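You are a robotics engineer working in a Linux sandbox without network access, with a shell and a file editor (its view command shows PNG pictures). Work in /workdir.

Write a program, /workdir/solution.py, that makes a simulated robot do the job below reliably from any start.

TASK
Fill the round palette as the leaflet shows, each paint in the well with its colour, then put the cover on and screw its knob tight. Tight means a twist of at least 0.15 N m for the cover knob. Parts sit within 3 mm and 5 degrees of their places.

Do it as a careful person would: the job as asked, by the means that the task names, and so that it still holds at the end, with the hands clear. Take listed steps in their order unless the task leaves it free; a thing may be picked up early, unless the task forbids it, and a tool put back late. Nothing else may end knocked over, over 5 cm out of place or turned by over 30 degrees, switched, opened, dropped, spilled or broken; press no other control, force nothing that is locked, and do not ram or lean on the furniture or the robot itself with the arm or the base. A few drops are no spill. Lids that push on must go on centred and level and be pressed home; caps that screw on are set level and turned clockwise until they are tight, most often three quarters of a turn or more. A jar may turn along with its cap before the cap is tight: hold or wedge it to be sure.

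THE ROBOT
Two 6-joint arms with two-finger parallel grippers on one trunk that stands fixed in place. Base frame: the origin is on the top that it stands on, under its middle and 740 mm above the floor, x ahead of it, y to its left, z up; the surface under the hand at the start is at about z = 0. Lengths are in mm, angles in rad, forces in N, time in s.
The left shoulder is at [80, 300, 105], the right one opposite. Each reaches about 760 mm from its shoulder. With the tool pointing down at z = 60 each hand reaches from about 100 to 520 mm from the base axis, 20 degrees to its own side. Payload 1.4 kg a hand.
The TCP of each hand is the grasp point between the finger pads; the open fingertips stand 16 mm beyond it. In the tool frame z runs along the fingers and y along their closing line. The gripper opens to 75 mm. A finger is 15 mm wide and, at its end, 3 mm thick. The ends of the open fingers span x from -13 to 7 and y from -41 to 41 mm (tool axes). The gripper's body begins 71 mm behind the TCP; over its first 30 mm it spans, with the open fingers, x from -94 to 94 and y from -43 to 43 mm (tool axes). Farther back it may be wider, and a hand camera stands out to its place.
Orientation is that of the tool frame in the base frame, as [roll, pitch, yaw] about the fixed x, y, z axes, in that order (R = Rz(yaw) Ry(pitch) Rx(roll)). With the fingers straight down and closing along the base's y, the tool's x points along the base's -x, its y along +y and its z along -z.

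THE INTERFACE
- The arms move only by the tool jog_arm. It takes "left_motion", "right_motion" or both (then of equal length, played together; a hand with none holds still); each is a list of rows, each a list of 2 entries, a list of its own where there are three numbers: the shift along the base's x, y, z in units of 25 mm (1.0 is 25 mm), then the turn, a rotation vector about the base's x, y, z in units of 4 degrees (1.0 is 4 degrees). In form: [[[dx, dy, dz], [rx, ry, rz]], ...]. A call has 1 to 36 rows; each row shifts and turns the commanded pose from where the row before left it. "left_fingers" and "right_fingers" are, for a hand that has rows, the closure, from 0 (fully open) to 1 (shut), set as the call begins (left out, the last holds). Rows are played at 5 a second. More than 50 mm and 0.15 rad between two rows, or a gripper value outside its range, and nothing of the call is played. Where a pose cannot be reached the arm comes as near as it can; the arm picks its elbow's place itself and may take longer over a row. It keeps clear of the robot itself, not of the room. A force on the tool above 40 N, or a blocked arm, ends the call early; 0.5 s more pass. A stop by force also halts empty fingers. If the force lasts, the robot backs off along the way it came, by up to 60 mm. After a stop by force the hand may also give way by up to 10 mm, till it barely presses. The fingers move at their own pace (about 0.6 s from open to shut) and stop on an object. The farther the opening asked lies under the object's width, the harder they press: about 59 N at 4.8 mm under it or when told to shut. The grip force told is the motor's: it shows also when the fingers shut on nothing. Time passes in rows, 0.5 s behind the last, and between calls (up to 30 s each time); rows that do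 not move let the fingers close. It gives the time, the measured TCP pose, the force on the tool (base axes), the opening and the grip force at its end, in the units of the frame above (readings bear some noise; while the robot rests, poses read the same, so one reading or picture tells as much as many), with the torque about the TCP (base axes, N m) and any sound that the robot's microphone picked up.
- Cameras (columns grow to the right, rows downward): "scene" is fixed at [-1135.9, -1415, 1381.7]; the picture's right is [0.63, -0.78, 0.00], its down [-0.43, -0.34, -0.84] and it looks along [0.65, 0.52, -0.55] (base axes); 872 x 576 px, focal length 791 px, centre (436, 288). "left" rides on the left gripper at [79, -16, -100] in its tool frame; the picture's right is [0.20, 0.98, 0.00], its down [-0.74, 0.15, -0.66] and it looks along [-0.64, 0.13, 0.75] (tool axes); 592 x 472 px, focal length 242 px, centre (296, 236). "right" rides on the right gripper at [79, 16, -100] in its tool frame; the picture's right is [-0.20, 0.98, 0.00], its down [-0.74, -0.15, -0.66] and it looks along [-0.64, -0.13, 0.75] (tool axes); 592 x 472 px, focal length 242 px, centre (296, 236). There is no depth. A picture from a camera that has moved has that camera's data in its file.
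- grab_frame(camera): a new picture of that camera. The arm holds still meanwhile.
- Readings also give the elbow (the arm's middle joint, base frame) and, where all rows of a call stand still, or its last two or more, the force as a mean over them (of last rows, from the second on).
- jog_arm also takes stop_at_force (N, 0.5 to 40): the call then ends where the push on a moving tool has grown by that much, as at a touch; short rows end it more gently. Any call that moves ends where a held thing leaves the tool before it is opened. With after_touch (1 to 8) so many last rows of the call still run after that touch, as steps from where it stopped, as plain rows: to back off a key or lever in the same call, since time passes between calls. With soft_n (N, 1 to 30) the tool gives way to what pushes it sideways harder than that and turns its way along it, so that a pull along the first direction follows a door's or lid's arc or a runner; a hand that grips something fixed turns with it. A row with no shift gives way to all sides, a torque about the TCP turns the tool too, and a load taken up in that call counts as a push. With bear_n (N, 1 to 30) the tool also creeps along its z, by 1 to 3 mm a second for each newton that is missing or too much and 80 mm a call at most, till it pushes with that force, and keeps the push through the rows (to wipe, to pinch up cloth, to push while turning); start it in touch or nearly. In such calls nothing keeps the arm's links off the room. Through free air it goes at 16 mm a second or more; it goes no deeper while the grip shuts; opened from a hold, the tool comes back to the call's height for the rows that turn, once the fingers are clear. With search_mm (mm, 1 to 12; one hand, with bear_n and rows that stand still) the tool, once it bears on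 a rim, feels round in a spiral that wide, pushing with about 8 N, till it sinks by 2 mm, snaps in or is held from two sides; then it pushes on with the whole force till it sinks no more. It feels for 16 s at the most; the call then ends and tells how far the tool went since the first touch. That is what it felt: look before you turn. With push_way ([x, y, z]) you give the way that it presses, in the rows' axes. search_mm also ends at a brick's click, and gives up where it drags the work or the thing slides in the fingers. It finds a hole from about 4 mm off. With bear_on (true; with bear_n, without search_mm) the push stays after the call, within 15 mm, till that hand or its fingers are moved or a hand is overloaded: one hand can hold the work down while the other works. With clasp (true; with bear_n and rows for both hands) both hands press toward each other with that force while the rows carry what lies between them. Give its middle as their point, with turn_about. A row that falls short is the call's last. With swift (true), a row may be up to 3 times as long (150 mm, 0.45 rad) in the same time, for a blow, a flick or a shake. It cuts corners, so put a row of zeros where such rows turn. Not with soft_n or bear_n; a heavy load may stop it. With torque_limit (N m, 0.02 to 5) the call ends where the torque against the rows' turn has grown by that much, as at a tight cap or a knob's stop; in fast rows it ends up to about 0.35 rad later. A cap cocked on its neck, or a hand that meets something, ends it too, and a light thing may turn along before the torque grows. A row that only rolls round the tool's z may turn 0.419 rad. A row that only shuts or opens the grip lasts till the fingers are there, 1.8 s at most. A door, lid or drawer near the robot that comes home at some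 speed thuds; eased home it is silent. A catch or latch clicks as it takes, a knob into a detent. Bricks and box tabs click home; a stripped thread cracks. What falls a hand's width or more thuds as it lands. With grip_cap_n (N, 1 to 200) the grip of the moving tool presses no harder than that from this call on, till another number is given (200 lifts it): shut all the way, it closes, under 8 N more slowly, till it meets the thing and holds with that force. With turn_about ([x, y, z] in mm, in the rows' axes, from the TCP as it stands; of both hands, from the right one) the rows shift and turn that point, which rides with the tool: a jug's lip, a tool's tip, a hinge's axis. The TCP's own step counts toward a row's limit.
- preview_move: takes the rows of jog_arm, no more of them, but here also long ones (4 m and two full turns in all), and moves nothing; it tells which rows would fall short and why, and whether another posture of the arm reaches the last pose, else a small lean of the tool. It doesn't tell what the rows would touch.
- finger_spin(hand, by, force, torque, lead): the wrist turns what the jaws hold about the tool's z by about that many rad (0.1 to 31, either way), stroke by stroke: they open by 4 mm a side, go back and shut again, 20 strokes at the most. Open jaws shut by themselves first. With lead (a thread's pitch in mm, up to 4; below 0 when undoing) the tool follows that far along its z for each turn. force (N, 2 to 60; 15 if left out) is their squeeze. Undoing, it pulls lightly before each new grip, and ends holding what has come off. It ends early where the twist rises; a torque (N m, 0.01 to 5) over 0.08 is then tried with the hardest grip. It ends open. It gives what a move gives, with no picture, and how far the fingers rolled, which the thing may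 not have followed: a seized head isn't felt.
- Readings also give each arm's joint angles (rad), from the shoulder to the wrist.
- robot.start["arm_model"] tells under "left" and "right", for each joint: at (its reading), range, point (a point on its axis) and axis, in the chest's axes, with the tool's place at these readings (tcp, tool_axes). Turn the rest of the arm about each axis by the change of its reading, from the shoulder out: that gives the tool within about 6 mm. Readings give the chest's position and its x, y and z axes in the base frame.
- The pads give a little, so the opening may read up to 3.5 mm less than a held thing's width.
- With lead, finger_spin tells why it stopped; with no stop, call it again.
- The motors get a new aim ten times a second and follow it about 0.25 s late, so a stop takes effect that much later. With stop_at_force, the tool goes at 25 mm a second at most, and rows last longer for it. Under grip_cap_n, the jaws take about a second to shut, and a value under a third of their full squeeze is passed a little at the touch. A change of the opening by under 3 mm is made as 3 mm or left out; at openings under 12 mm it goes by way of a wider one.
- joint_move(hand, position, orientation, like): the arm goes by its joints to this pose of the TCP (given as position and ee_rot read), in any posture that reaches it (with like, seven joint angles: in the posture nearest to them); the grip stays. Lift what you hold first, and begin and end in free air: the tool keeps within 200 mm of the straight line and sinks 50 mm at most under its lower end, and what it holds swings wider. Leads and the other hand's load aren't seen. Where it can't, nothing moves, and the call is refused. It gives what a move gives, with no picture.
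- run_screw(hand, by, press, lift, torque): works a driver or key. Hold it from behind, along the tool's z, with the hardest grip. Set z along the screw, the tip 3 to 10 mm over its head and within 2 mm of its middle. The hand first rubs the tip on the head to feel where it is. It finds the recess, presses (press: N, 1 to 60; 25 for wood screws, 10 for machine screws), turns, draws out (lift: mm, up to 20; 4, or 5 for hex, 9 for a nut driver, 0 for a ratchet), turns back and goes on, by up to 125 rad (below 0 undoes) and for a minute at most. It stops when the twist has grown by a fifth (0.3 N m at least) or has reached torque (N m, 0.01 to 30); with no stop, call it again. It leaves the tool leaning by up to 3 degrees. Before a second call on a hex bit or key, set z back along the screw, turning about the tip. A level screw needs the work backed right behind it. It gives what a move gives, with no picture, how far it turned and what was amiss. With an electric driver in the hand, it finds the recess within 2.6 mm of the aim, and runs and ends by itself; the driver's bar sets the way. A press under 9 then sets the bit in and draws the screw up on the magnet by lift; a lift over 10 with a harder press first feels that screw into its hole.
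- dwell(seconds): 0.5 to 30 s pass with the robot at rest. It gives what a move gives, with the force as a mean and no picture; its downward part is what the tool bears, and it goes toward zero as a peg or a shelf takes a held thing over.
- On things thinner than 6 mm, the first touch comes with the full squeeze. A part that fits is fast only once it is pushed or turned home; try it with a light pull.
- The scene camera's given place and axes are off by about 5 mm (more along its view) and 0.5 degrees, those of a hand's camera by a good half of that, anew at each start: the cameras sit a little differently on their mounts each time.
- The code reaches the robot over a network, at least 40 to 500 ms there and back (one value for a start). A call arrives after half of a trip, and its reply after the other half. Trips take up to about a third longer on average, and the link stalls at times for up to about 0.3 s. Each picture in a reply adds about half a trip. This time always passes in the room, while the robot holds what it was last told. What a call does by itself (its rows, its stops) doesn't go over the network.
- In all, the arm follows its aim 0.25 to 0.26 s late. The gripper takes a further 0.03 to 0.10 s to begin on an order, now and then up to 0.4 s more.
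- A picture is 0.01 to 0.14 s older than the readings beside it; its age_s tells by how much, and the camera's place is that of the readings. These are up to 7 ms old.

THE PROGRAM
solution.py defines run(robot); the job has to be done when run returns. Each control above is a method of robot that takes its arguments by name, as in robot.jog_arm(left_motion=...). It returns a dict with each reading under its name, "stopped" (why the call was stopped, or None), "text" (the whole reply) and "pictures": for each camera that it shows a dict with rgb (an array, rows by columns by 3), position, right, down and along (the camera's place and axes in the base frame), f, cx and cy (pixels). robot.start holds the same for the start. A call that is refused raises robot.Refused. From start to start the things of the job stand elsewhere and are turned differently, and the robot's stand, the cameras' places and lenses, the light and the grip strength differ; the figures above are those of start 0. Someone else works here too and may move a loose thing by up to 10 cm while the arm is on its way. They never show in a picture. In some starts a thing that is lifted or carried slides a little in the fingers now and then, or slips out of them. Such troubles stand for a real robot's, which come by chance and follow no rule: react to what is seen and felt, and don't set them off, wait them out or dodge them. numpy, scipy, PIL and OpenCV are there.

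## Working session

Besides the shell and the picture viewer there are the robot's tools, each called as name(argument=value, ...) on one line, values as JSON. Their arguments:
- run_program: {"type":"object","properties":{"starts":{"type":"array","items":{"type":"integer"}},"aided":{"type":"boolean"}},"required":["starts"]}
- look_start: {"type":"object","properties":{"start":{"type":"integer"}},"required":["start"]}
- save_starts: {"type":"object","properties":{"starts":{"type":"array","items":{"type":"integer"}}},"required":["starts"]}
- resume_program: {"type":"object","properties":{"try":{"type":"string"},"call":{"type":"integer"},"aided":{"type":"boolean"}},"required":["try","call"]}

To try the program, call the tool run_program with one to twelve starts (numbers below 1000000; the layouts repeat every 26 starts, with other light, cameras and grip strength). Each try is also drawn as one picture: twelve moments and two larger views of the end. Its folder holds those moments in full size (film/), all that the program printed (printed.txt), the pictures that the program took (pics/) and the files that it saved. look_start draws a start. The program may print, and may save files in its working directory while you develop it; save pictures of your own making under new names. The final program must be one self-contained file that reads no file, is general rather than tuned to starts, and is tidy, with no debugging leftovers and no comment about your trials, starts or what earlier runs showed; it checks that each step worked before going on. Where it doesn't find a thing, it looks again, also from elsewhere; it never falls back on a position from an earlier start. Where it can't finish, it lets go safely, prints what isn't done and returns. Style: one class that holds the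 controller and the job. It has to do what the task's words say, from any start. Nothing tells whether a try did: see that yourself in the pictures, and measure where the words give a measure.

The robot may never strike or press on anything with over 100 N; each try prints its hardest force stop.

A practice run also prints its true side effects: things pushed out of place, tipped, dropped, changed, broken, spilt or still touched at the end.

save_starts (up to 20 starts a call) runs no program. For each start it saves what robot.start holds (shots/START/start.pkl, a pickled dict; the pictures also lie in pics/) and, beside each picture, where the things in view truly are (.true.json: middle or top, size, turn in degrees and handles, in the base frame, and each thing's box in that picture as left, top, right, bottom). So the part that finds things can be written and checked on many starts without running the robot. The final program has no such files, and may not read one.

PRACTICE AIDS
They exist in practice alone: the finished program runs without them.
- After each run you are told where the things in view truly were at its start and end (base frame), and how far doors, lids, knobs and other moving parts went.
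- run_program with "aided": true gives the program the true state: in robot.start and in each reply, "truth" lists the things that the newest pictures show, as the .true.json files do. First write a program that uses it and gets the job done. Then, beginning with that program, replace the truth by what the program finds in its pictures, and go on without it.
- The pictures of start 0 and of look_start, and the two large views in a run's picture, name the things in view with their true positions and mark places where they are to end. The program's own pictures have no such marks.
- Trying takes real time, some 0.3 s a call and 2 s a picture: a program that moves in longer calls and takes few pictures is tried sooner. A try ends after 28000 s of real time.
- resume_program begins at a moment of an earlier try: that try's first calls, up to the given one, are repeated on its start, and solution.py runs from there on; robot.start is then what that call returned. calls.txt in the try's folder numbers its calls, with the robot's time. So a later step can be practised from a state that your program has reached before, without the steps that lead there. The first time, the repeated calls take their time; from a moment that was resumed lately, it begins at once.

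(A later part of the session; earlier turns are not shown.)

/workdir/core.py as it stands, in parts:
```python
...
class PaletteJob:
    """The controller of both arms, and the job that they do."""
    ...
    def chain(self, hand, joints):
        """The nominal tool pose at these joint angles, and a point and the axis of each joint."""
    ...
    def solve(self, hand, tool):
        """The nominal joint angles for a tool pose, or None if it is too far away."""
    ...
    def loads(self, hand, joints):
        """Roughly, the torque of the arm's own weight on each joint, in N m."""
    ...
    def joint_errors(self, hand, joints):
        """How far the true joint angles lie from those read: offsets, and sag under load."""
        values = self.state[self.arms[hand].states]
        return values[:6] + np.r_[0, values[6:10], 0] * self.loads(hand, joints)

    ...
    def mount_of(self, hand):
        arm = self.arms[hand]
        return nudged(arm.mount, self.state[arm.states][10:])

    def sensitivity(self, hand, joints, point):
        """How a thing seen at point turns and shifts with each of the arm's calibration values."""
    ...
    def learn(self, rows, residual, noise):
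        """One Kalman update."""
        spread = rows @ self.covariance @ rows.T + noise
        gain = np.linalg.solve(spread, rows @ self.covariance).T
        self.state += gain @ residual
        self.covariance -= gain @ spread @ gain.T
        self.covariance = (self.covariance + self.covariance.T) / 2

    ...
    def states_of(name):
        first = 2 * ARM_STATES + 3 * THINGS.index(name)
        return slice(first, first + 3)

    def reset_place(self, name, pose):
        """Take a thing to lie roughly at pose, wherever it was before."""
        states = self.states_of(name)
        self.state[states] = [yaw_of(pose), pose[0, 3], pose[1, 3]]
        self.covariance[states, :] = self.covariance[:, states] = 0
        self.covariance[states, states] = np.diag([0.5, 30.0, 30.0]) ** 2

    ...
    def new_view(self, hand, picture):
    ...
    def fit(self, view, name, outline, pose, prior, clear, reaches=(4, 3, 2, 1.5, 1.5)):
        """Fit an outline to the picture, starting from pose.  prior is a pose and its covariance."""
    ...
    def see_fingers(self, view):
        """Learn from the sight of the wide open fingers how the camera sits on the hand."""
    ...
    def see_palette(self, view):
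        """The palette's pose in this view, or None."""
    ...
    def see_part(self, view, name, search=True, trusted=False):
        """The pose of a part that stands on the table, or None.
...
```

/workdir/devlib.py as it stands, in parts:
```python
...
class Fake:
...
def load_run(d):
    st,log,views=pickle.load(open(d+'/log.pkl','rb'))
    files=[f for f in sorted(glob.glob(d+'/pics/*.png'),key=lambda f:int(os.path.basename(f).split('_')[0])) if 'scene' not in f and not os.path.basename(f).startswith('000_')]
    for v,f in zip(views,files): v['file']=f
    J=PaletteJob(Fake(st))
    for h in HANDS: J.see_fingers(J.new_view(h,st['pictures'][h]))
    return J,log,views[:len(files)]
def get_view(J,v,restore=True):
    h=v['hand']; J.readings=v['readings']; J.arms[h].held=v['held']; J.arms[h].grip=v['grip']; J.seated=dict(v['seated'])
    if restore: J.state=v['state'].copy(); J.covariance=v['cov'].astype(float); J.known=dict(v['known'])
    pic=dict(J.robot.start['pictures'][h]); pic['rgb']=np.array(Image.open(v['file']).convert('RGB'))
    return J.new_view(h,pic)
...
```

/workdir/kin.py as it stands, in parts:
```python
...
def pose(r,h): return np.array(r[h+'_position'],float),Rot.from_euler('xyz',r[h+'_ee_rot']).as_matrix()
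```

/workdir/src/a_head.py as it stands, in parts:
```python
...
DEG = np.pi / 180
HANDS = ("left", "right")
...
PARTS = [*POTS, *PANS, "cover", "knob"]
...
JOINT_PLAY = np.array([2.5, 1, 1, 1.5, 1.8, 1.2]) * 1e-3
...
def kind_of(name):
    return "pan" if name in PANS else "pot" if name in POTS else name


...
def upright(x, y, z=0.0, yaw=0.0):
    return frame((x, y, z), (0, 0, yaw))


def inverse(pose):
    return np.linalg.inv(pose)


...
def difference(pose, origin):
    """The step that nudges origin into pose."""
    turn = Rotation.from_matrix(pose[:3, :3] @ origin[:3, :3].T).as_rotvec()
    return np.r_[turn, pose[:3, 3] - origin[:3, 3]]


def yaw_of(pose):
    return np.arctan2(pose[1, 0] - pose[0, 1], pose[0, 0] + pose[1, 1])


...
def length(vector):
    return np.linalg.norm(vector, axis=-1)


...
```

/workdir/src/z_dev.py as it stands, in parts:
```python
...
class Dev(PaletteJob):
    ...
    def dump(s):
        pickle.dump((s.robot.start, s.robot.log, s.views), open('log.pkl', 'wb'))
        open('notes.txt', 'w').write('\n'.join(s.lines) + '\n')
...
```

View /workdir/tmp/a.png

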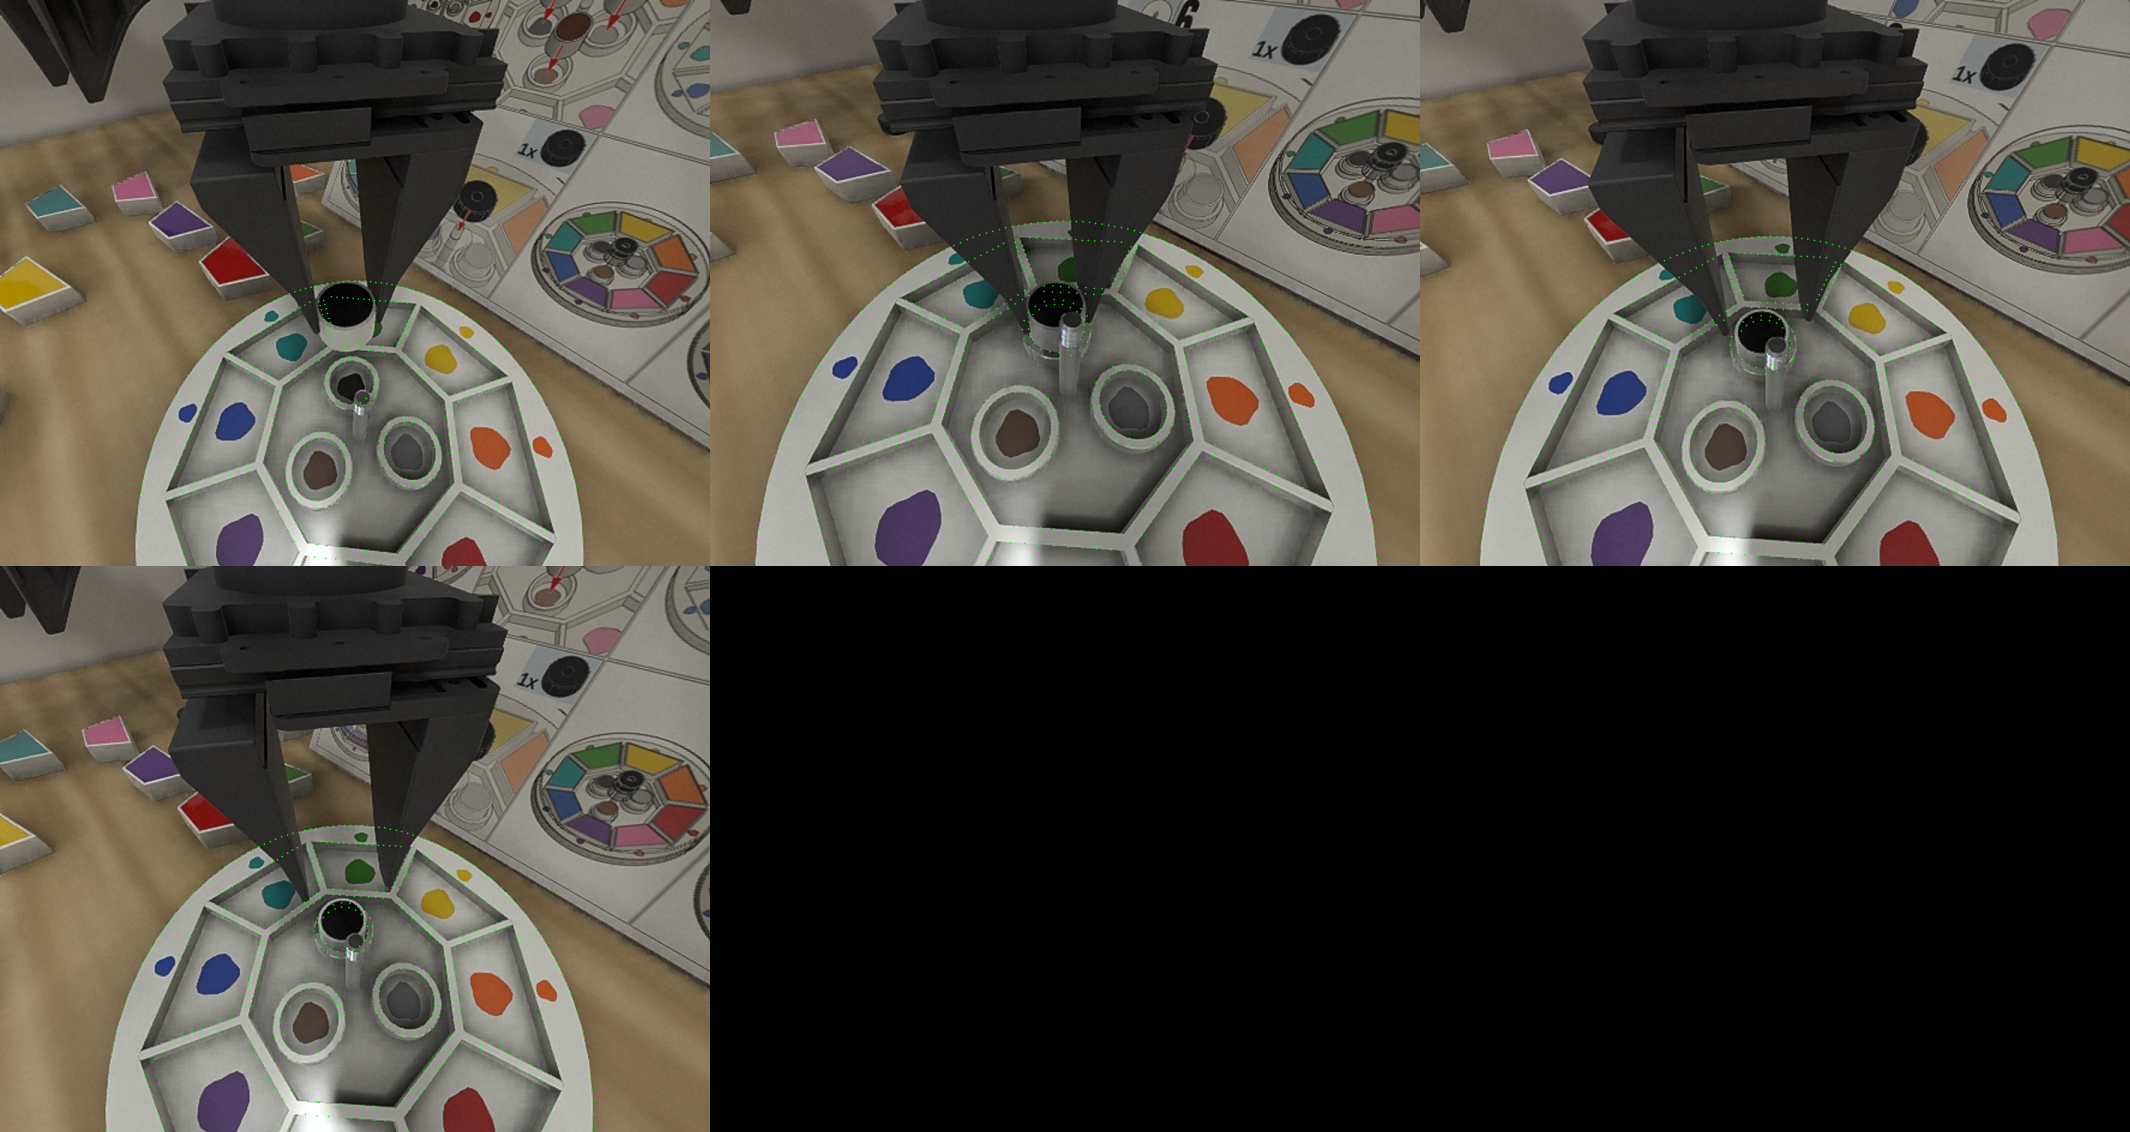

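```bash
cd /workdir && cat > dev38.py <<'E'
# collect sightings (fit in the camera's frame) from logged runs
import sys,pickle
from devlib import *
from multiprocessing import Pool
def one(d):
    J,log,views=load_run('runs/'+d); rec=[]
    def absorb(view,name,fit,orig=J.absorb):
        R=np.kron(np.eye(2),view.pose[:3,:3].T)
        rec.append(dict(n=cur['n'],hand=view.hand,joints=view.joints.copy(),name=name,pose=inverse(view.pose)@fit.pose,cov=R@fit.covariance@R.T,q=fit.quality,held=cur['held']))
        return orig(view,name,fit)
    J.absorb=absorb
    for cur in views:
        view=get_view(J,cur)
        J.see_palette(view)
        for name in PARTS:
            if name in J.known and name not in J.seated and name!=cur['held']: J.see_part(view,name,False)
    pickle.dump(rec,open(f'tmp/rec_{d}.pkl','wb')); return d,len(views),len(rec)
if __name__=='__main__':
    for r in Pool(2).imap(one,sys.argv[1:]): print(r,flush=True)
E
export OMP_NUM_THREADS=1 OPENBLAS_NUM_THREADS=1; time python3 dev38.py 016_start0 017_start31 017_start34 017_start37 017_start39 017_start40 017_start41 017_start43 017_start49 015_start13 015_start4 015_start5 015_start8
```

```text
multiprocessing.pool.RemoteTraceback: 
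"""
Traceback (most recent call last):
  File "/workdir/dev38.py", line 6, in one
    J,log,views=load_run('runs/'+d); rec=[]
                ~~~~~~~~^^^^^^^^^^^
  File "/workdir/devlib.py", line 23, in load_run
    st,log,views=pickle.load(open(d+'/log.pkl','rb'))
                             ~~~~^^^^^^^^^^^^^^^^^^^
FileNotFoundError: [Errno 2] No such file or directory: 'runs/016_start0/log.pkl'
"""

The above exception was the direct cause of the following exception:

Traceback (most recent call last):
  File "/workdir/dev38.py", line 19, in <module>
    for r in Pool(2).imap(one,sys.argv[1:]): print(r,flush=True)
             ~~~~~~~~~~~~^^^^^^^^^^^^^^^^^^
FileNotFoundError: [Errno 2] No such file or directory: 'runs/016_start0/log.pkl'

real	0m0.448s
user	0m0.379s
sys	0m0.046s
```

```bash
cd /workdir && export OMP_NUM_THREADS=1 OPENBLAS_NUM_THREADS=1; time python3 dev38.py 017_start31 017_start34 017_start37 017_start39 017_start40 017_start41 017_start43 017_start49 015_start13 015_start4 015_start5 015_start8
```

```text
('017_start31', 62, 181)
('017_start34', 72, 224)
('017_start37', 151, 292)
('017_start39', 14, 44)
('017_start40', 261, 305)
('017_start41', 164, 276)
('017_start43', 26, 61)
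('017_start49', 73, 164)
('015_start13', 44, 128)
('015_start4', 305, 582)
('015_start5', 25, 64)
('015_start8', 86, 229)
real	2m5.799s
user	3m40.692s
sys	0m3.167s
```

```bash
cd /workdir && cat > dev39.py <<'E'
# replay the Kalman filter over collected sightings
import sys,pickle,glob
from devlib import *
RUNS=[os.path.basename(f)[4:-4] for f in sorted(glob.glob('tmp/rec_*.pkl'))]
DATA={}
for d in RUNS:
    st,_,_=pickle.load(open(f'runs/{d}/log.pkl','rb'))
    J=PaletteJob(Fake(st))
    for h in HANDS: J.see_fingers(J.new_view(h,st['pictures'][h]))
    DATA[d]=(J,J.state.copy(),J.covariance.copy(),pickle.load(open(f'tmp/rec_{d}.pkl','rb')))
def replay(d,q,play,verbose=False,gate=30):
    J,s,c,rec=DATA[d]; J.state=s.copy(); J.covariance=c.copy(); known=set(); last={}; out=[]
    for r in rec:
        h,name,joints=r['hand'],r['name'],r['joints']; arm=J.arms[h]
        if h in last:
            i=np.arange(arm.states.start,arm.states.start+6)
            J.covariance[i,i]+=(q*DEG)**2*length(joints-last[h])
        last[h]=joints
        cam=J.chain(h,joints+J.joint_errors(h,joints))[0]@J.mount_of(h)
        pose=cam@r['pose']; R=np.kron(np.eye(2),cam[:3,:3]); cov=R@r['cov']@R.T
        states=J.states_of(name); by=J.sensitivity(h,joints,pose[:3,3])
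        rows=np.zeros((6,len(J.state))); rows[:,arm.states]=-by; rows[2:5,states]=np.eye(3)
        pl=by[:,:6]*play; noise=cov+pl@pl.T
        J.covariance[states,states]+=np.diag([0.001,0.1,0.1])**2
        ok=None
        for fresh in (name not in known,True):
            if fresh: J.reset_place(name,pose)
            yaw,x,y=J.state[states]
            if kind_of(name) not in('pan','palette'): yaw=yaw_of(pose)
            res=difference(pose,upright(x,y,0,yaw)); S=rows@J.covariance@rows.T+noise
            nis=res@np.linalg.solve(S,res)
            if not fresh: first=(nis,np.linalg.slogdet(S)[1],res.copy())
            if nis<gate:
                J.learn(rows,res,noise); ok=fresh; break
        post=noise@np.linalg.solve(S,res) if ok is not None else res
        if name in known: out.append((name=='palette',min(first[0],30)+first[1],ok is None,ok is True,length(post[3:5]),abs(post[5]),length(first[2][3:5])))
        if verbose and (name=='palette' or ok is None): print(r['n'],h,name,ok,'nis %.1f'%nis,res*np.r_[[57.3]*3,[1]*3],J.state[arm.states]*np.r_[[57.3]*6,[1000]*4,[57.3]*3,[1]*3])
        known.add(name)
    return np.array(out,float)
if __name__=='__main__':
    for q,k in [(0,1),(.03,1),(.06,1),(.12,1),(.25,1),(.06,.5),(.12,.5),(.25,.5),(.12,.25)]:
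        o=np.vstack([replay(d,np.ones(6)*q,JOINT_PLAY*k) for d in RUNS]); p=o[o[:,0]>0]; t=o[o[:,0]==0]
        print(q,k,'pal nll %.2f rej %d fresh %d post xy %.2f/%.2f z %.2f/%.2f'%(p[:,1].mean(),p[:,2].sum(),p[:,3].sum(),np.median(p[:,4]),np.percentile(p[:,4],95),np.median(p[:,5]),np.percentile(p[:,5],95)),'| parts nll %.2f rej %d fresh %d pred %.2f'%(t[:,1].mean(),t[:,2].sum(),t[:,3].sum(),np.median(t[:,6])),len(p),len(t))
E
export OMP_NUM_THREADS=1 OPENBLAS_NUM_THREADS=1; time python3 dev39.py
```

```text
0 1 pal nll -23.29 rej 59 fresh 24 post xy 0.80/2.32 z 0.49/3.11 | parts nll -14.83 rej 23 fresh 59 pred 1.51 740 1648
0.03 1 pal nll -24.81 rej 37 fresh 23 post xy 0.78/2.19 z 0.41/2.46 | parts nll -15.67 rej 14 fresh 42 pred 1.42 740 1648
0.06 1 pal nll -25.72 rej 23 fresh 17 post xy 0.69/1.98 z 0.33/1.74 | parts nll -16.10 rej 10 fresh 43 pred 1.38 740 1648
0.12 1 pal nll -26.57 rej 7 fresh 12 post xy 0.57/1.62 z 0.24/1.09 | parts nll -16.50 rej 9 fresh 34 pred 1.35 740 1648
0.25 1 pal nll -25.69 rej 4 fresh 9 post xy 0.38/1.22 z 0.15/0.81 | parts nll -16.47 rej 6 fresh 34 pred 1.33 740 1648
0.06 0.5 pal nll -24.49 rej 36 fresh 30 post xy 0.45/1.39 z 0.27/1.85 | parts nll -16.49 rej 12 fresh 61 pred 1.41 740 1648
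0.12 0.5 pal nll -26.03 rej 15 fresh 24 post xy 0.34/1.31 z 0.19/1.27 | parts nll -17.35 rej 11 fresh 42 pred 1.35 740 1648
0.25 0.5 pal nll -26.11 rej 4 fresh 12 post xy 0.21/1.01 z 0.12/0.84 | parts nll -17.55 rej 6 fresh 38 pred 1.33 740 1648
0.12 0.25 pal nll -24.84 rej 21 fresh 29 post xy 0.23/1.33 z 0.18/1.48 | parts nll -17.45 rej 12 fresh 49 pred 1.37 740 1648
real	0m17.707s
user	0m17.349s
sys	0m0.228s
```

```bash
cd /workdir && cat > dev40.py <<'E'
# replay with extra model features
import sys,pickle,glob
from dev39 import *
def replay2(d,q,play,feat=None,sig=(),own=0.0,gate=30,verbose=False):
    J,s,c,rec=DATA[d]; m=len(sig); N=len(s)
    J.state=np.r_[s,np.zeros(2*m)]; J.covariance=np.zeros((N+2*m,N+2*m)); J.covariance[:N,:N]=c; J.covariance[N:,N:]=np.diag(np.r_[sig,sig]**2)
    known=set(); last={}; out=[]
    for r in rec:
        h,name,joints=r['hand'],r['name'],r['joints']; arm=J.arms[h]; ex=slice(N+m*HANDS.index(h),N+m*HANDS.index(h)+m)
        if h in last:
            i=np.arange(arm.states.start,arm.states.start+6); dj=np.abs(joints-last[h])
            J.covariance[i,i]+=(q*DEG)**2*((1-own)*length(dj)+own*dj*2)
        last[h]=joints
        if 'L' not in r: r['L']=J.loads(h,joints)
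        F=feat(joints,r['L']) if m else np.zeros((6,0))
        cam=J.chain(h,joints+J.joint_errors(h,joints)+F@J.state[ex])[0]@J.mount_of(h)
        pose=cam@r['pose']; R=np.kron(np.eye(2),cam[:3,:3]); cov=R@r['cov']@R.T
        states=J.states_of(name); by=J.sensitivity(h,joints,pose[:3,3])
        rows=np.zeros((6,len(J.state))); rows[:,arm.states]=-by; rows[2:5,states]=np.eye(3); rows[:,ex]=-by[:,:6]@F
        pl=by[:,:6]*play; noise=cov+pl@pl.T
        J.covariance[states,states]+=np.diag([0.001,0.1,0.1])**2
        ok=None
        for fresh in (name not in known,True):
            if fresh: J.reset_place(name,pose)
            yaw,x,y=J.state[states]
            if kind_of(name) not in('pan','palette'): yaw=yaw_of(pose)
            res=difference(pose,upright(x,y,0,yaw)); S=rows@J.covariance@rows.T+noise
            nis=res@np.linalg.solve(S,res)
            if not fresh: first=(nis,np.linalg.slogdet(S)[1],res.copy())
            if nis<gate:
                J.learn(rows,res,noise); ok=fresh; break
        post=noise@np.linalg.solve(S,res) if ok is not None else res
        if name in known: out.append((name=='palette',min(first[0],30)+first[1],ok is None,ok is True,length(post[3:5]),abs(post[5]),length(first[2][3:5])))
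        known.add(name)
    if verbose: print(d,J.state[N+m:]*57.3, np.sqrt(np.diag(J.covariance)[N+m:])*57.3)
    return np.array(out,float)
def report(tag,*a,**k):
    o=np.vstack([replay2(d,*a,**k) for d in RUNS]); p=o[o[:,0]>0]; t=o[o[:,0]==0]
    print(tag,'pal nll %.2f rej %d fresh %d post xy %.2f/%.2f z %.2f/%.2f pred %.2f'%(p[:,1].mean(),p[:,2].sum(),p[:,3].sum(),np.median(p[:,4]),np.percentile(p[:,4],95),np.median(p[:,5]),np.percentile(p[:,5],95),np.median(p[:,6])),'| parts nll %.2f rej %d fresh %d pred %.2f'%(t[:,1].mean(),t[:,2].sum(),t[:,3].sum(),np.median(t[:,6])),flush=True)
    return p[:,1].mean()+.5*t[:,1].mean()
if __name__=='__main__':
    q=np.ones(6)*.08; P=JOINT_PLAY*.7
    report('base',q,P)
    report('own',q,P,own=.7)
    report('gain',q,P,lambda j,L:np.diag(j),[.01]*6)
    report('sin',q,P,lambda j,L:np.hstack([np.diag(np.sin(j)),np.diag(np.cos(j)-1)]),[.01]*12)
    report('sin2',q,P,lambda j,L:np.hstack([np.diag(np.sin(2*j)),np.diag(np.cos(2*j)-1)]),[.004]*12)
    for w in (.02,.1,.3):
        report('lash %.2f'%w,q,P,lambda j,L:np.diag(np.tanh(L/w))[:,1:5],[.004]*4)
E
export OMP_NUM_THREADS=1 OPENBLAS_NUM_THREADS=1; time python3 dev40.py
```

```text
base pal nll -25.57 rej 25 fresh 19 post xy 0.51/1.57 z 0.26/1.61 pred 1.19 | parts nll -16.74 rej 11 fresh 43 pred 1.38
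own pal nll -24.68 rej 35 fresh 24 post xy 0.54/1.63 z 0.29/2.03 pred 1.19 | parts nll -16.42 rej 11 fresh 48 pred 1.41
gain pal nll -26.17 rej 19 fresh 18 post xy 0.48/1.53 z 0.25/1.33 pred 1.16 | parts nll -16.85 rej 11 fresh 43 pred 1.35
sin pal nll -26.32 rej 18 fresh 18 post xy 0.50/1.53 z 0.25/1.28 pred 1.19 | parts nll -16.89 rej 10 fresh 45 pred 1.34
sin2 pal nll -26.54 rej 15 fresh 19 post xy 0.50/1.50 z 0.25/1.26 pred 1.18 | parts nll -16.95 rej 10 fresh 42 pred 1.33
lash 0.02 pal nll -26.12 rej 19 fresh 20 post xy 0.50/1.57 z 0.25/1.46 pred 1.19 | parts nll -16.80 rej 11 fresh 43 pred 1.36
lash 0.10 pal nll -25.67 rej 25 fresh 19 post xy 0.50/1.58 z 0.25/1.58 pred 1.18 | parts nll -16.78 rej 11 fresh 43 pred 1.36
lash 0.30 pal nll -25.61 rej 25 fresh 19 post xy 0.51/1.57 z 0.26/1.60 pred 1.19 | parts nll -16.75 rej 11 fresh 43 pred 1.38
real	0m16.607s
user	0m16.353s
sys	0m0.178s
```

```bash
cd /workdir && cat > dev41.py <<'E'
from dev39 import *
d=sys.argv[1]
replay(d,np.ones(6)*float(sys.argv[2]),JOINT_PLAY*.7,True)
E
python3 dev41.py 017_start34 0.2 | cut -c1-200 | head -30; python3 dev41.py 017_start40 0.2 | cut -c1-200 | head -70
```

```text
3 right palette True nis 0.2 [ 0.15 -0.45  0.    0.    0.   -1.09] [-0.03  0.29 -0.46  0.64  0.05 -0.15  0.78  1.95  9.    9.    0.04 -0.    0.03 -1.41 -5.37 -0.32]
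7 right palette False nis 3.8 [ 0.6   0.07 -0.08 -1.15  3.61  2.4 ] [-0.21  0.4  -0.32  0.72 -0.08 -0.83  0.7   2.13  9.    9.14  0.03 -0.12  0.02 -1.24 -5.37 -0.13]
9 right palette False nis 0.7 [-0.07 -0.15 -0.14  1.26 -1.03  0.15] [-0.13 -0.6   0.57  0.75  0.16 -0.9   0.51  2.89  9.03  9.22  0.09 -0.2   0.03 -0.84 -5.25 -0.26]
15 right palette False nis 6.2 [0.95 0.85 0.27 1.49 1.44 2.42] [-0.2   0.11  0.64  0.62  0.47 -1.07  0.42  2.8   8.99  9.29  0.07 -0.21  0.05 -1.13 -5.37  0.03]
18 left palette False nis 24.1 [  0.77   4.6   -1.44 -13.05   9.08  -6.57] [-2.24 -1.9   1.03 -2.56  2.36  2.11  0.48 -0.39  8.5   8.98 -0.09 -0.04  0.03  4.63 -2.9  -2.12]
20 left palette False nis 9.2 [-0.4   0.49  0.31 -0.54 -0.54  5.44] [-2.64 -1.26  0.96 -2.93  2.9   1.85  0.79 -0.69  8.44  9.01  0.22 -0.03  0.01  4.65 -2.31 -2.22]
22 left palette False nis 4.8 [ 0.65 -0.01 -0.19  0.15 -0.92 -1.56] [-2.45 -1.04  0.72 -2.85  2.81  1.49  0.78 -0.74  8.44  9.01  0.18 -0.29  0.03  5.63 -2.48 -2.34]
27 right palette False nis 9.6 [ 0.25  1.34  0.28 -2.21 -0.17 -1.73] [-1.49  1.17  0.31  0.6  -0.2  -1.3   0.22  2.49  8.93  9.39  0.04 -0.11  0.07 -1.36 -5.5  -0.02]
29 right palette False nis 3.9 [-0.28  0.39 -0.02 -0.57 -1.81 -0.41] [-1.49  1.18  0.37  0.47 -0.36 -1.24  0.21  2.57  8.98  9.34  0.07 -0.1   0.08 -1.51 -5.47  0.18]
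34 right palette False nis 2.7 [-0.39  0.37 -0.17  0.14 -1.8   0.19] [-1.47  1.25  0.48  0.24 -0.48 -1.19  0.24  2.39  9.18  9.27  0.09 -0.11  0.07 -1.57 -5.44  0.34]
36 right palette False nis 11.6 [-0.77  0.61 -0.59 -1.17 -2.63 -6.89] [-1.29  0.54  0.26  0.5  -0.51 -0.8  -0.75  2.41  9.27  9.27  0.11 -0.04  0.08 -2.   -5.46  0.54]
38 right palette False nis 6.7 [ 0.14 -0.18  0.14 -1.21  1.87 -0.1 ] [-1.53  0.53  0.3   0.6  -0.44 -0.61 -0.74  2.35  9.11  9.28  0.11 -0.02  0.07 -2.07 -5.44  0.51]
42 right palette False nis 4.1 [-0.01 -0.03  0.2  -1.03  0.06  0.56] [-1.61  0.59  0.28  0.56 -0.43 -0.61 -0.72  2.34  9.2   9.28  0.11 -0.02  0.07 -2.08 -5.43  0.51]
44 right palette False nis 1.7 [-0.08  0.    0.07 -0.05 -0.69  0.4 ] [-1.6   0.62  0.28  0.48 -0.4  -0.65 -0.71  2.34  9.34  9.29  0.11 -0.01  0.07 -2.08 -5.43  0.46]
48 right palette False nis 1.1 [-0.03  0.01  0.09  0.36 -0.17 -0.25] [-1.59  0.6   0.27  0.5  -0.38 -0.7  -0.71  2.33  9.33  9.3   0.11 -0.01  0.07 -2.08 -5.43  0.48]
50 right palette False nis 14.9 [-0.53  0.54 -0.35  1.   -3.58 -3.58] [-1.4  -0.09  0.18  0.5  -0.11 -0.6  -0.08  2.11  9.33  9.37  0.14 -0.04  0.05 -1.99 -5.34  0.49]
54 right palette False nis 5.4 [ 0.67  0.03  0.22 -1.59  4.15  1.88] [-1.46 -0.13  0.2   0.81  0.03 -0.81 -0.06  2.19  9.42  9.52  0.13 -0.11  0.05 -2.02 -5.37  0.74]
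56 right palette False nis 1.1 [ 0.06 -0.11 -0.02  0.36 -0.7   0.66] [-1.45 -0.02  0.22  0.78  0.08 -0.83 -0.16  2.24  9.41  9.55  0.15 -0.12  0.05 -1.96 -5.34  0.71]
62 right palette False nis 3.1 [ 0.89  0.35  0.23 -1.22  2.93  3.31] [-1.65  0.39  0.64  0.7   0.18 -1.01 -0.02  2.19  9.42  9.56  0.16 -0.13  0.06 -1.86 -5.35  0.62]
64 right palette False nis 17.4 [-0.73  1.27 -1.   -1.4  -1.11 -7.17] [-1.54 -0.05  0.24  0.75  0.76 -0.58 -0.3   2.01  9.13  9.69  0.13 -0.15  0.07 -1.77 -5.4   0.62]
71 left palette False nis 1.4 [ 0.09 -0.15 -0.02  0.43  1.86 -0.67] [-2.55 -0.71  0.37 -2.81  2.6   1.95  0.77 -0.92  7.89  8.97  0.17 -0.21  0.06  5.46 -2.59 -2.38]
73 left palette False nis 2.8 [0.18 0.23 0.34 0.42 0.09 1.36] [-2.77 -0.48  0.22 -2.9   2.75  1.75  0.92 -1.06  8.22  8.98  0.21 -0.21  0.06  5.55 -2.52 -2.48]
75 left palette False nis 0.6 [ 0.3   0.11 -0.12 -0.74  0.93 -0.91] [-2.89 -0.45  0.05 -2.92  2.74  1.85  0.87 -1.06  8.49  9.    0.19 -0.29  0.06  5.9  -2.58 -2.55]
77 left palette False nis 6.6 [-0.33  0.   -0.33  0.53 -0.83  2.66] [-2.7  -0.18  0.06 -2.97  2.85  1.78  0.69 -0.78  8.42  9.06  0.19 -0.27  0.05  5.76 -2.55 -2.49]
79 left palette False nis 2.1 [-0.24 -0.13  0.16  1.98  0.07  2.41] [-2.84  0.03  0.13 -2.98  2.81  1.71  0.6  -0.83  8.64  9.1   0.21 -0.27  0.06  5.77 -2.54 -2.51]
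90 right palette False nis 5.3 [ 0.43  0.37  0.51 -2.21  1.89  2.29] [-2.16 -0.27  0.39  0.62  0.19 -0.69 -0.38  1.89  9.57  9.77  0.16 -0.2   0.06 -1.8  -5.36  0.77]
94 right palette False nis 5.1 [ 0.75 -0.04  0.05 -0.47  3.25  2.31] [-2.09 -0.11  0.4   0.9   0.18 -0.82 -0.37  1.95  9.45 10.05  0.16 -0.24  0.06 -1.78 -5.35  0.88]
96 right palette False nis 1.4 [-0.05  0.17 -0.22  0.02 -1.45 -0.48] [-1.96 -0.1   0.34  0.8   0.17 -0.76 -0.37  1.96  9.43 10.07  0.16 -0.24  0.06 -1.74 -5.36  0.83]
102 right palette False nis 3.1 [ 0.93  0.25  0.43 -1.75  3.55  2.96] [-2.24  0.31  0.68  0.73  0.24 -0.94 -0.34  1.94  9.37 10.07  0.16 -0.24  0.07 -1.72 -5.38  0.81]
104 right palette False nis 11.7 [-0.63  1.19 -0.79 -2.92 -1.14 -5.25] [-1.96  0.15  0.25  0.76  0.57 -0.62 -0.54  1.75  8.59 10.12  0.13 -0.24  0.07 -1.69 -5.44  0.79]
3 right palette True nis 0.6 [-0.82 -0.58 -0.    0.    0.   -1.22] [-0.29  0.19 -0.49  0.57  0.96  0.45  0.73  1.7   9.    9.   -0.01 -0.01  0.   -4.32 -1.48  3.91]
5 right palette False nis 9.8 [-0.45  0.18 -0.61 16.73 -7.84 -2.97] [ 0.17  0.03 -0.62  0.6   1.39  4.74  0.86  1.56  9.02  9.18 -0.01 -0.03 -0.01 -4.22 -1.5   3.88]
8 left palette False nis 15.7 [  0.6    3.68  -0.65 -10.79   6.46 -14.73] [-1.74 -1.46  0.77 -1.97  1.69  1.19  0.54  0.01  8.62  8.98 -0.1  -0.03  0.    4.02  1.18 -2.01]
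25 right palette False nis 8.4 [ 0.78  0.23  0.47 -2.87  3.52 -0.63] [-0.85 -0.01 -0.58  0.28  0.64  4.18  1.1   1.39  9.21  9.37 -0.17  0.13  0.02 -4.61 -1.89  3.78]
27 right palette False nis 4.2 [ 0.21 -0.18 -0.32  0.6  -0.54  0.61] [-0.9   0.01 -0.55  0.28  0.65  4.29  1.06  1.31  9.11  9.34 -0.14  0.11  0.01 -4.58 -1.83  3.84]
31 right palette False nis 5.0 [ 0.06  0.04 -0.08 -0.09 -1.04  0.68] [-0.82  0.08 -0.57  0.21  0.63  4.25  1.08  1.3   9.27  9.34 -0.14  0.12  0.02 -4.6  -1.84  3.84]
43 right palette False nis 4.3 [-0.15 -0.17  0.32 -0.57  2.68 -1.4 ] [-1.22 -0.3  -0.34  0.25  1.09  4.49  1.05  1.46  9.37  9.37 -0.01  0.25 -0.01 -5.03 -1.58  3.96]
45 right palette False nis 1.2 [ 0.11 -0.11 -0.17  0.44 -0.32  0.21] [-1.14 -0.25 -0.37  0.32  1.04  4.51  1.05  1.44  9.33  9.37  0.    0.23 -0.01 -5.   -1.57  4.01]
49 right palette False nis 1.6 [ 0.05 -0.05  0.01  0.08 -0.28  0.46] [-1.12 -0.2  -0.36  0.31  1.03  4.48  1.04  1.45  9.33  9.37  0.    0.23 -0.01 -4.98 -1.57  4.02]
66 right palette False nis 4.7 [ 0.61  0.15  0.45 -1.52  2.77  0.27] [-1.11 -0.1  -0.52  0.58  0.96  4.24  1.16  1.42  9.49  9.5  -0.07  0.18 -0.03 -4.96 -1.65  4.11]
68 right palette False nis 2.2 [ 0.17 -0.03 -0.22  0.42  0.13  0.43] [-1.08 -0.23 -0.4   0.53  0.82  4.34  1.21  1.35  9.48  9.43 -0.06  0.17 -0.04 -4.91 -1.62  4.08]
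72 right palette False nis 6.6 [-0.03  0.1  -0.07 -0.86 -0.7   0.69] [-1.05 -0.17 -0.41  0.41  0.82  4.34  1.21  1.36  9.7   9.44 -0.06  0.17 -0.04 -4.92 -1.62  4.08]
97 left palette False nis 7.9 [-0.02  0.46 -0.07 -1.08  2.82 -2.76] [-1.65 -0.38  0.36 -2.33  1.32  0.51  0.92 -1.05  7.58  8.93 -0.28 -0.11  0.05  4.61  0.71 -2.33]
99 left palette False nis 3.4 [-0.47  0.1  -0.15 -0.46 -3.23  2.85] [-1.62 -0.5   0.53 -2.02  1.5   0.55  1.42 -1.37  7.58  8.92 -0.27 -0.13  0.04  4.72  0.72 -2.37]
125 right palette False nis 7.7 [-0.47  0.44  0.41 -1.26 -2.64 -4.21] [-1.35 -0.45 -0.15  0.4   1.01  4.6   1.73  1.48  9.69  9.47 -0.    0.19 -0.01 -4.52 -1.53  3.8 ]
127 right palette False nis 1.8 [-0.01  0.2   0.14 -1.03  0.21 -0.38] [-1.38 -0.49 -0.19  0.33  1.    4.55  1.73  1.56  9.67  9.46 -0.01  0.19 -0.02 -4.52 -1.54  3.81]
131 right palette False nis 5.9 [-0.05  0.17  0.23 -1.24  0.71  0.36] [-1.45 -0.47 -0.16  0.2   1.01  4.53  1.73  1.56  9.8   9.47 -0.01  0.2  -0.02 -4.54 -1.54  3.79]
142 right palette False nis 3.9 [-0.24 -0.19 -0.17  1.85 -3.17 -0.61] [-1.3  -0.68 -0.28  0.42  0.99  4.51  1.73  1.63 10.2   9.53 -0.03  0.26 -0.02 -4.53 -1.56  3.6 ]
144 right palette False nis 8.2 [-0.21  0.21  0.16 -1.09  0.3   0.7 ] [-1.35 -0.61 -0.31  0.29  0.97  4.55  1.7   1.63 10.42  9.51 -0.04  0.25 -0.03 -4.54 -1.55  3.66]
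148 right palette False nis 5.8 [-0.1   0.18  0.03 -0.93 -0.1   0.64] [-1.36 -0.58 -0.29  0.18  0.96  4.54  1.7   1.64 10.76  9.52 -0.04  0.25 -0.03 -4.53 -1.55  3.64]
175 right palette False nis 10.0 [-0.13  0.62 -0.04 -0.72 -3.05 -3.51] [-1.28 -0.82 -0.2   0.37  0.99  4.48  1.81  1.66 10.63  9.48 -0.03  0.24 -0.04 -4.59 -1.54  3.81]
177 right palette False nis 4.9 [ 0.07  0.21  0.26 -1.18  1.2   0.44] [-1.37 -0.8  -0.22  0.26  0.92  4.46  1.81  1.69 11.    9.39 -0.03  0.24 -0.04 -4.59 -1.53  3.82]
181 right palette False nis 4.5 [-0.13  0.19  0.   -0.78 -0.46  0.56] [-1.38 -0.79 -0.2   0.15  0.96  4.46  1.81  1.7  11.29  9.44 -0.02  0.24 -0.04 -4.59 -1.52  3.81]
192 right palette False nis 6.6 [-0.07  0.18 -0.32  1.57 -2.45 -1.17] [-1.3  -1.08  0.03  0.32  0.86  4.42  1.96  1.71 11.53  9.5   0.    0.25 -0.05 -4.77 -1.47  3.98]
194 right palette False nis 4.4 [-0.18  0.19  0.14 -1.07  0.57  0.39] [-1.41 -1.1   0.04  0.19  0.91  4.46  1.98  1.75 11.95  9.49  0.02  0.25 -0.06 -4.78 -1.44  3.99]
198 right palette False nis 7.2 [-0.06 -0.04 -0.02 -0.53 -0.38  1.09] [-1.41 -1.    0.03  0.11  0.94  4.47  1.99  1.75 12.19  9.49  0.02  0.25 -0.06 -4.78 -1.45  3.98]
213 right palette False nis 4.0 [ 0.41 -0.64 -0.02  4.06 -0.3   0.95] [-1.23 -0.85  0.12  0.47  0.77  4.44  1.86  1.21 11.5  10.63  0.03  0.23 -0.06 -4.86 -1.43  4.26]
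215 right palette False nis 5.3 [-0.19  0.18  0.13 -1.49  1.14 -0.36] [-1.4  -0.91  0.07  0.42  0.81  4.55  1.88  1.23 11.48 10.62  0.03  0.24 -0.07 -4.86 -1.42  4.25]
217 right palette False nis 0.9 [-0.05  0.   -0.01 -0.11  0.48 -0.14] [-1.44 -0.94  0.09  0.43  0.82  4.58  1.89  1.23 11.52 10.61  0.03  0.24 -0.07 -4.86 -1.41  4.23]
220 right palette False nis 2.7 [-0.13 -0.    0.16 -0.15  0.01  0.55] [-1.48 -0.92  0.12  0.38  0.87  4.58  1.9   1.23 11.57 10.56  0.04  0.24 -0.07 -4.87 -1.41  4.23]
222 right palette False nis 4.5 [ 0.03  0.01  0.21 -0.42  1.28 -0.65] [-1.55 -0.97  0.09  0.43  0.85  4.58  1.9   1.23 11.72 10.5   0.04  0.24 -0.07 -4.86 -1.41  4.22]
225 right palette False nis 1.2 [-0.08 -0.05 -0.1  -0.07 -0.23  0.31] [-1.56 -0.94  0.09  0.41  0.88  4.62  1.91  1.23 11.75 10.47  0.04  0.23 -0.07 -4.85 -1.41  4.22]
227 right palette False nis 2.8 [ 0.01 -0.1   0.04  0.44  0.65 -0.38] [-1.58 -0.97  0.11  0.47  0.89  4.62  1.9   1.24 11.91 10.46  0.04  0.23 -0.06 -4.85 -1.41  4.2 ]
230 right palette False nis 3.3 [-0.09 -0.03  0.05 -0.02 -0.8   0.55] [-1.56 -0.93  0.11  0.42  0.93  4.61  1.91  1.24 12.01 10.41  0.04  0.23 -0.06 -4.84 -1.41  4.19]
232 right palette False nis 2.6 [ 0.1   0.15 -0.04 -0.21  0.42 -0.72] [-1.57 -1.    0.11  0.45  0.89  4.62  1.92  1.24 12.11 10.38  0.04  0.24 -0.06 -4.84 -1.41  4.17]
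235 right palette False nis 2.4 [ 0.03  0.09 -0.09 -0.19 -0.51  0.49] [-1.54 -0.96  0.12  0.38  0.88  4.62  1.92  1.24 12.28 10.38  0.03  0.24 -0.06 -4.84 -1.41  4.16]
237 right palette False nis 2.2 [-0.13 -0.01 -0.07  0.27 -0.98 -0.33] [-1.5  -1.    0.11  0.39  0.93  4.61  1.93  1.22 12.37 10.33  0.03  0.24 -0.06 -4.83 -1.42  4.15]
240 right palette False nis 4.3 [ 0.01  0.19  0.26 -0.88  0.43  0.35] [-1.54 -0.98  0.1   0.29  0.91  4.58  1.93  1.23 12.78 10.37  0.03  0.24 -0.06 -4.83 -1.42  4.13]
242 right palette False nis 2.2 [ 0.07 -0.11 -0.16  0.7  -0.07 -0.27] [-1.51 -1.    0.13  0.36  0.9   4.59  1.94  1.23 12.95 10.38  0.03  0.24 -0.06 -4.82 -1.42  4.11]
245 right palette False nis 4.5 [-0.09  0.15  0.12 -0.86 -0.22  0.5 ] [-1.53 -0.97  0.12  0.25  0.91  4.58  1.94  1.24 13.28 10.38  0.03  0.23 -0.06 -4.82 -1.42  4.1 ]
247 right palette False nis 8.0 [ 0.15  0.01  0.15  0.78  0.85 -0.86] [-1.55 -1.06  0.17  0.32  0.88  4.54  1.94  1.24 13.55 10.36  0.03  0.23 -0.06 -4.81 -1.42  4.06]
250 right palette False nis 2.2 [ 0.05 -0.05 -0.17 -0.02 -0.24  0.61] [-1.52 -1.01  0.18  0.29  0.88  4.57  1.95  1.24 13.63 10.37  0.03  0.23 -0.06 -4.81 -1.43  4.05]
252 right palette False nis 4.1 [-0.02 -0.13 -0.13  0.69 -0.52 -0.54] [-1.49 -1.05  0.18  0.36  0.9   4.57  1.95  1.25 13.62 10.38  0.03  0.23 -0.06 -4.81 -1.43  4.04]
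255 right palette False nis 2.1 [ 0.06  0.01 -0.05  0.06 -0.71  0.38] [-1.44 -1.01  0.19  0.33  0.9   4.55  1.96  1.25 13.76 10.38  0.03  0.23 -0.06 -4.8  -1.43  4.02]
258 right palette False nis 12.2 [-0.13  0.46 -0.04 -0.83 -0.49  0.78] [-1.43 -0.98  0.23  0.14  0.89  4.62  1.95  1.22 14.11 10.39  0.03  0.23 -0.06 -4.82 -1.43  4.17]
260 right palette True nis 9.2 [-0.04  0.46 -0.    0.    0.   -2.22] [-1.44 -1.21  0.11  0.18  0.86  4.6   1.94  1.16 14.21 10.4   0.03  0.23 -0.06 -4.82 -1.44  4.19]
262 right palette True nis 8.9 [ 0.1  -0.5   0.    0.    0.    1.37] [-1.44 -1.08  0.24  0.25  0.92  4.59  1.98  1.   14.2  10.36  0.03  0.23 -0.06 -4.82 -1.43  4.17]
264 right palette False nis 4.7 [ 0.18 -0.08 -0.07  0.53  0.51 -0.73] [-1.43 -1.14  0.25  0.34  0.88  4.57  1.99  1.02 14.72 10.37  0.02  0.23 -0.06 -4.81 -1.44  4.13]
267 right palette False nis 3.5 [ 0.22 -0.04  0.02  0.02 -0.01  0.68] [-1.42 -1.06  0.29  0.3   0.83  4.54  2.    1.   14.89 10.4   0.02  0.23 -0.06 -4.8  -1.44  4.11]
269 right palette False nis 1.9 [-0.18  0.03  0.   -0.39  0.03 -0.45] [-1.44 -1.11  0.25  0.32  0.87  4.56  2.01  1.   14.91 10.4   0.02  0.23 -0.06 -4.8  -1.44  4.11]
272 right palette False nis 2.2 [ 0.05  0.08  0.12 -0.32  0.1   0.45] [-1.45 -1.07  0.26  0.25  0.85  4.53  2.01  0.99 15.16 10.39  0.02  0.23 -0.06 -4.8  -1.44  4.1 ]
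274 right palette False nis 2.8 [ 0.05 -0.05 -0.03  0.29  0.38 -0.62] [-1.45 -1.13  0.27  0.32  0.84  4.54  2.01  0.99 15.4  10.36  0.02  0.23 -0.06 -4.79 -1.45  4.08]
277 right palette False nis 3.1 [ 0.09 -0.    0.09 -0.28  0.1   0.67] [-1.46 -1.07  0.28  0.26  0.82  4.53  2.01  1.   15.53 10.33  0.02  0.23 -0.05 -4.79 -1.45  4.07]
279 right palette False nis 1.6 [-0.12 -0.01  0.14 -0.12  0.56 -0.26] [-1.51 -1.11  0.29  0.27  0.85  4.53  2.01  1.   15.56 10.35  0.02  0.23 -0.05 -4.78 -1.45  4.06]
282 right palette False nis 3.1 [-0.    0.17  0.2  -0.19  0.09  0.18] [-1.52 -1.11  0.31  0.21  0.84  4.49  2.01  1.   15.69 10.35  0.02  0.23 -0.05 -4.78 -1.45  4.06]
284 right palette False nis 2.9 [ 0.   -0.05  0.06 -0.5   0.91 -0.28] [-1.57 -1.12  0.28  0.25  0.83  4.52  2.02  0.99 15.77 10.34  0.02  0.23 -0.05 -4.78 -1.45  4.07]
287 right palette False nis 1.4 [ 0.07 -0.04 -0.17  0.15 -0.62  0.25] [-1.53 -1.09  0.28  0.24  0.83  4.53  2.02  0.99 15.79 10.34  0.02  0.23 -0.05 -4.78 -1.45  4.06]
289 right palette False nis 3.3 [-0.1  -0.15 -0.02  0.87 -0.3  -0.34] [-1.51 -1.13  0.3   0.31  0.89  4.51  2.03  1.   16.18 10.29  0.02  0.23 -0.05 -4.78 -1.46  4.05]
292 right palette False nis 3.0 [-0.08  0.13 -0.03 -0.88  0.03  0.46] [-1.53 -1.1   0.29  0.21  0.88  4.53  2.03  1.   16.42 10.28  0.01  0.23 -0.05 -4.77 -1.46  4.02]
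294 right palette False nis 29.7 [ 0.05  0.36  0.66  0.62  1.1  -1.55] [-1.58 -1.35  0.41  0.22  0.84  4.44  2.05  1.03 16.68 10.26  0.01  0.23 -0.05 -4.76 -1.46  3.95]
297 right palette False nis 7.8 [-0.07 -0.22 -0.32  0.28 -0.83  1.29] [-1.52 -1.23  0.44  0.17  0.88  4.51  2.07  1.01 16.9  10.27  0.01  0.23 -0.05 -4.75 -1.46  3.93]
299 right palette False nis 3.9 [ 0.   -0.13 -0.12 -0.26  0.36 -0.3 ] [-1.54 -1.22  0.39  0.24  0.88  4.55  2.07  1.   17.04 10.3   0.01  0.23 -0.05 -4.75 -1.47  3.94]
302 right palette False nis 4.3 [-0.12 -0.09 -0.06 -0.29 -0.79  0.68] [-1.53 -1.16  0.37  0.19  0.94  4.58  2.07  1.01 17.27 10.34  0.01  0.23 -0.05 -4.75 -1.47  3.92]
305 right palette False nis 10.0 [-0.15  0.34  0.02  0.07 -0.99  0.71] [-1.48 -1.1   0.4   0.07  0.99  4.58  2.07  0.98 17.52 10.36  0.01  0.22 -0.05 -4.77 -1.47  4.06]
307 right palette False nis 8.2 [ 0.5  -0.23  0.02  1.29  1.15 -0.68] [-1.49 -1.12  0.41  0.22  0.9   4.34  2.06  1.   17.75 10.36  0.01  0.22 -0.05 -4.76 -1.47  4.01]
309 right palette False nis 2.9 [ 0.12  0.11 -0.19 -0.54 -0.85 -0.13] [-1.4  -1.08  0.3   0.21  0.85  4.34  2.06  1.02 17.71 10.37  0.01  0.22 -0.05 -4.77 -1.47  4.05]
311 right palette False nis 1.3 [-0.08 -0.12 -0.    0.14 -0.31 -0.17] [-1.4  -1.07  0.26  0.26  0.89  4.34  2.06  1.02 17.79 10.35  0.01  0.22 -0.05 -4.77 -1.47  4.06]
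314 right palette False nis 2.8 [ 0.1   0.11  0.17 -0.66  1.05  0.06] [-1.45 -1.07  0.27  0.23  0.84  4.33  2.06  1.02 17.82 10.34  0.01  0.22 -0.05 -4.77 -1.47  4.06]
316 right palette False nis 3.7 [-0.16 -0.08 -0.01 -0.    0.21 -0.57] [-1.48 -1.12  0.25  0.28  0.87  4.34  2.07  1.   18.1  10.32  0.01  0.22 -0.05 -4.76 -1.47  4.05]
319 right palette False nis 4.0 [ 0.12  0.26  0.15 -0.91  0.46  0.16] [-1.51 -1.12  0.25  0.19  0.82  4.33  2.07  1.   18.23 10.29  0.01  0.22 -0.05 -4.76 -1.47  4.03]
```

```bash
cd /workdir && cat > dev42.py <<'E'
from dev40 import *
from multiprocessing import Pool
def ev(x):
    o=np.vstack([replay2(d,x[:6],x[6:]*1e-3) for d in RUNS]); p=o[o[:,0]>0]; t=o[o[:,0]==0]
    return p[:,1].mean()+.3*t[:,1].mean()
if __name__=='__main__':
    x=np.r_[[.18]*6,JOINT_PLAY*600]; best=ev(x); P=Pool(2)
    for rnd in range(3):
        for i in range(12):
            c=[x*np.where(np.arange(12)==i,f,1) for f in (1.5,1/1.5)]; v=P.map(ev,c)
            if min(v)<best: best=min(v); x=c[int(np.argmin(v))]
        print(rnd,best,x,flush=True)
    report('best',x[:6],x[6:]*1e-3)
E
export OMP_NUM_THREADS=1 OPENBLAS_NUM_THREADS=1; time python3 dev42.py
```

```text
0 -32.18910224570308 [0.12 0.18 0.12 0.12 0.27 0.12 1.5  0.6  0.4  1.35 0.72 0.48]
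1 -32.309281224153764 [0.08 0.18 0.12 0.08 0.27 0.12 1.5  0.6  0.27 1.35 0.48 0.32]
2 -32.355794249725 [0.05 0.18 0.12 0.05 0.27 0.12 1.5  0.6  0.18 1.35 0.48 0.21]
best pal nll -27.17 rej 4 fresh 19 post xy 0.46/1.37 z 0.15/0.86 pred 1.22 | parts nll -17.30 rej 8 fresh 41 pred 1.34
real	1m12.862s
user	2m17.194s
sys	0m0.274s
```

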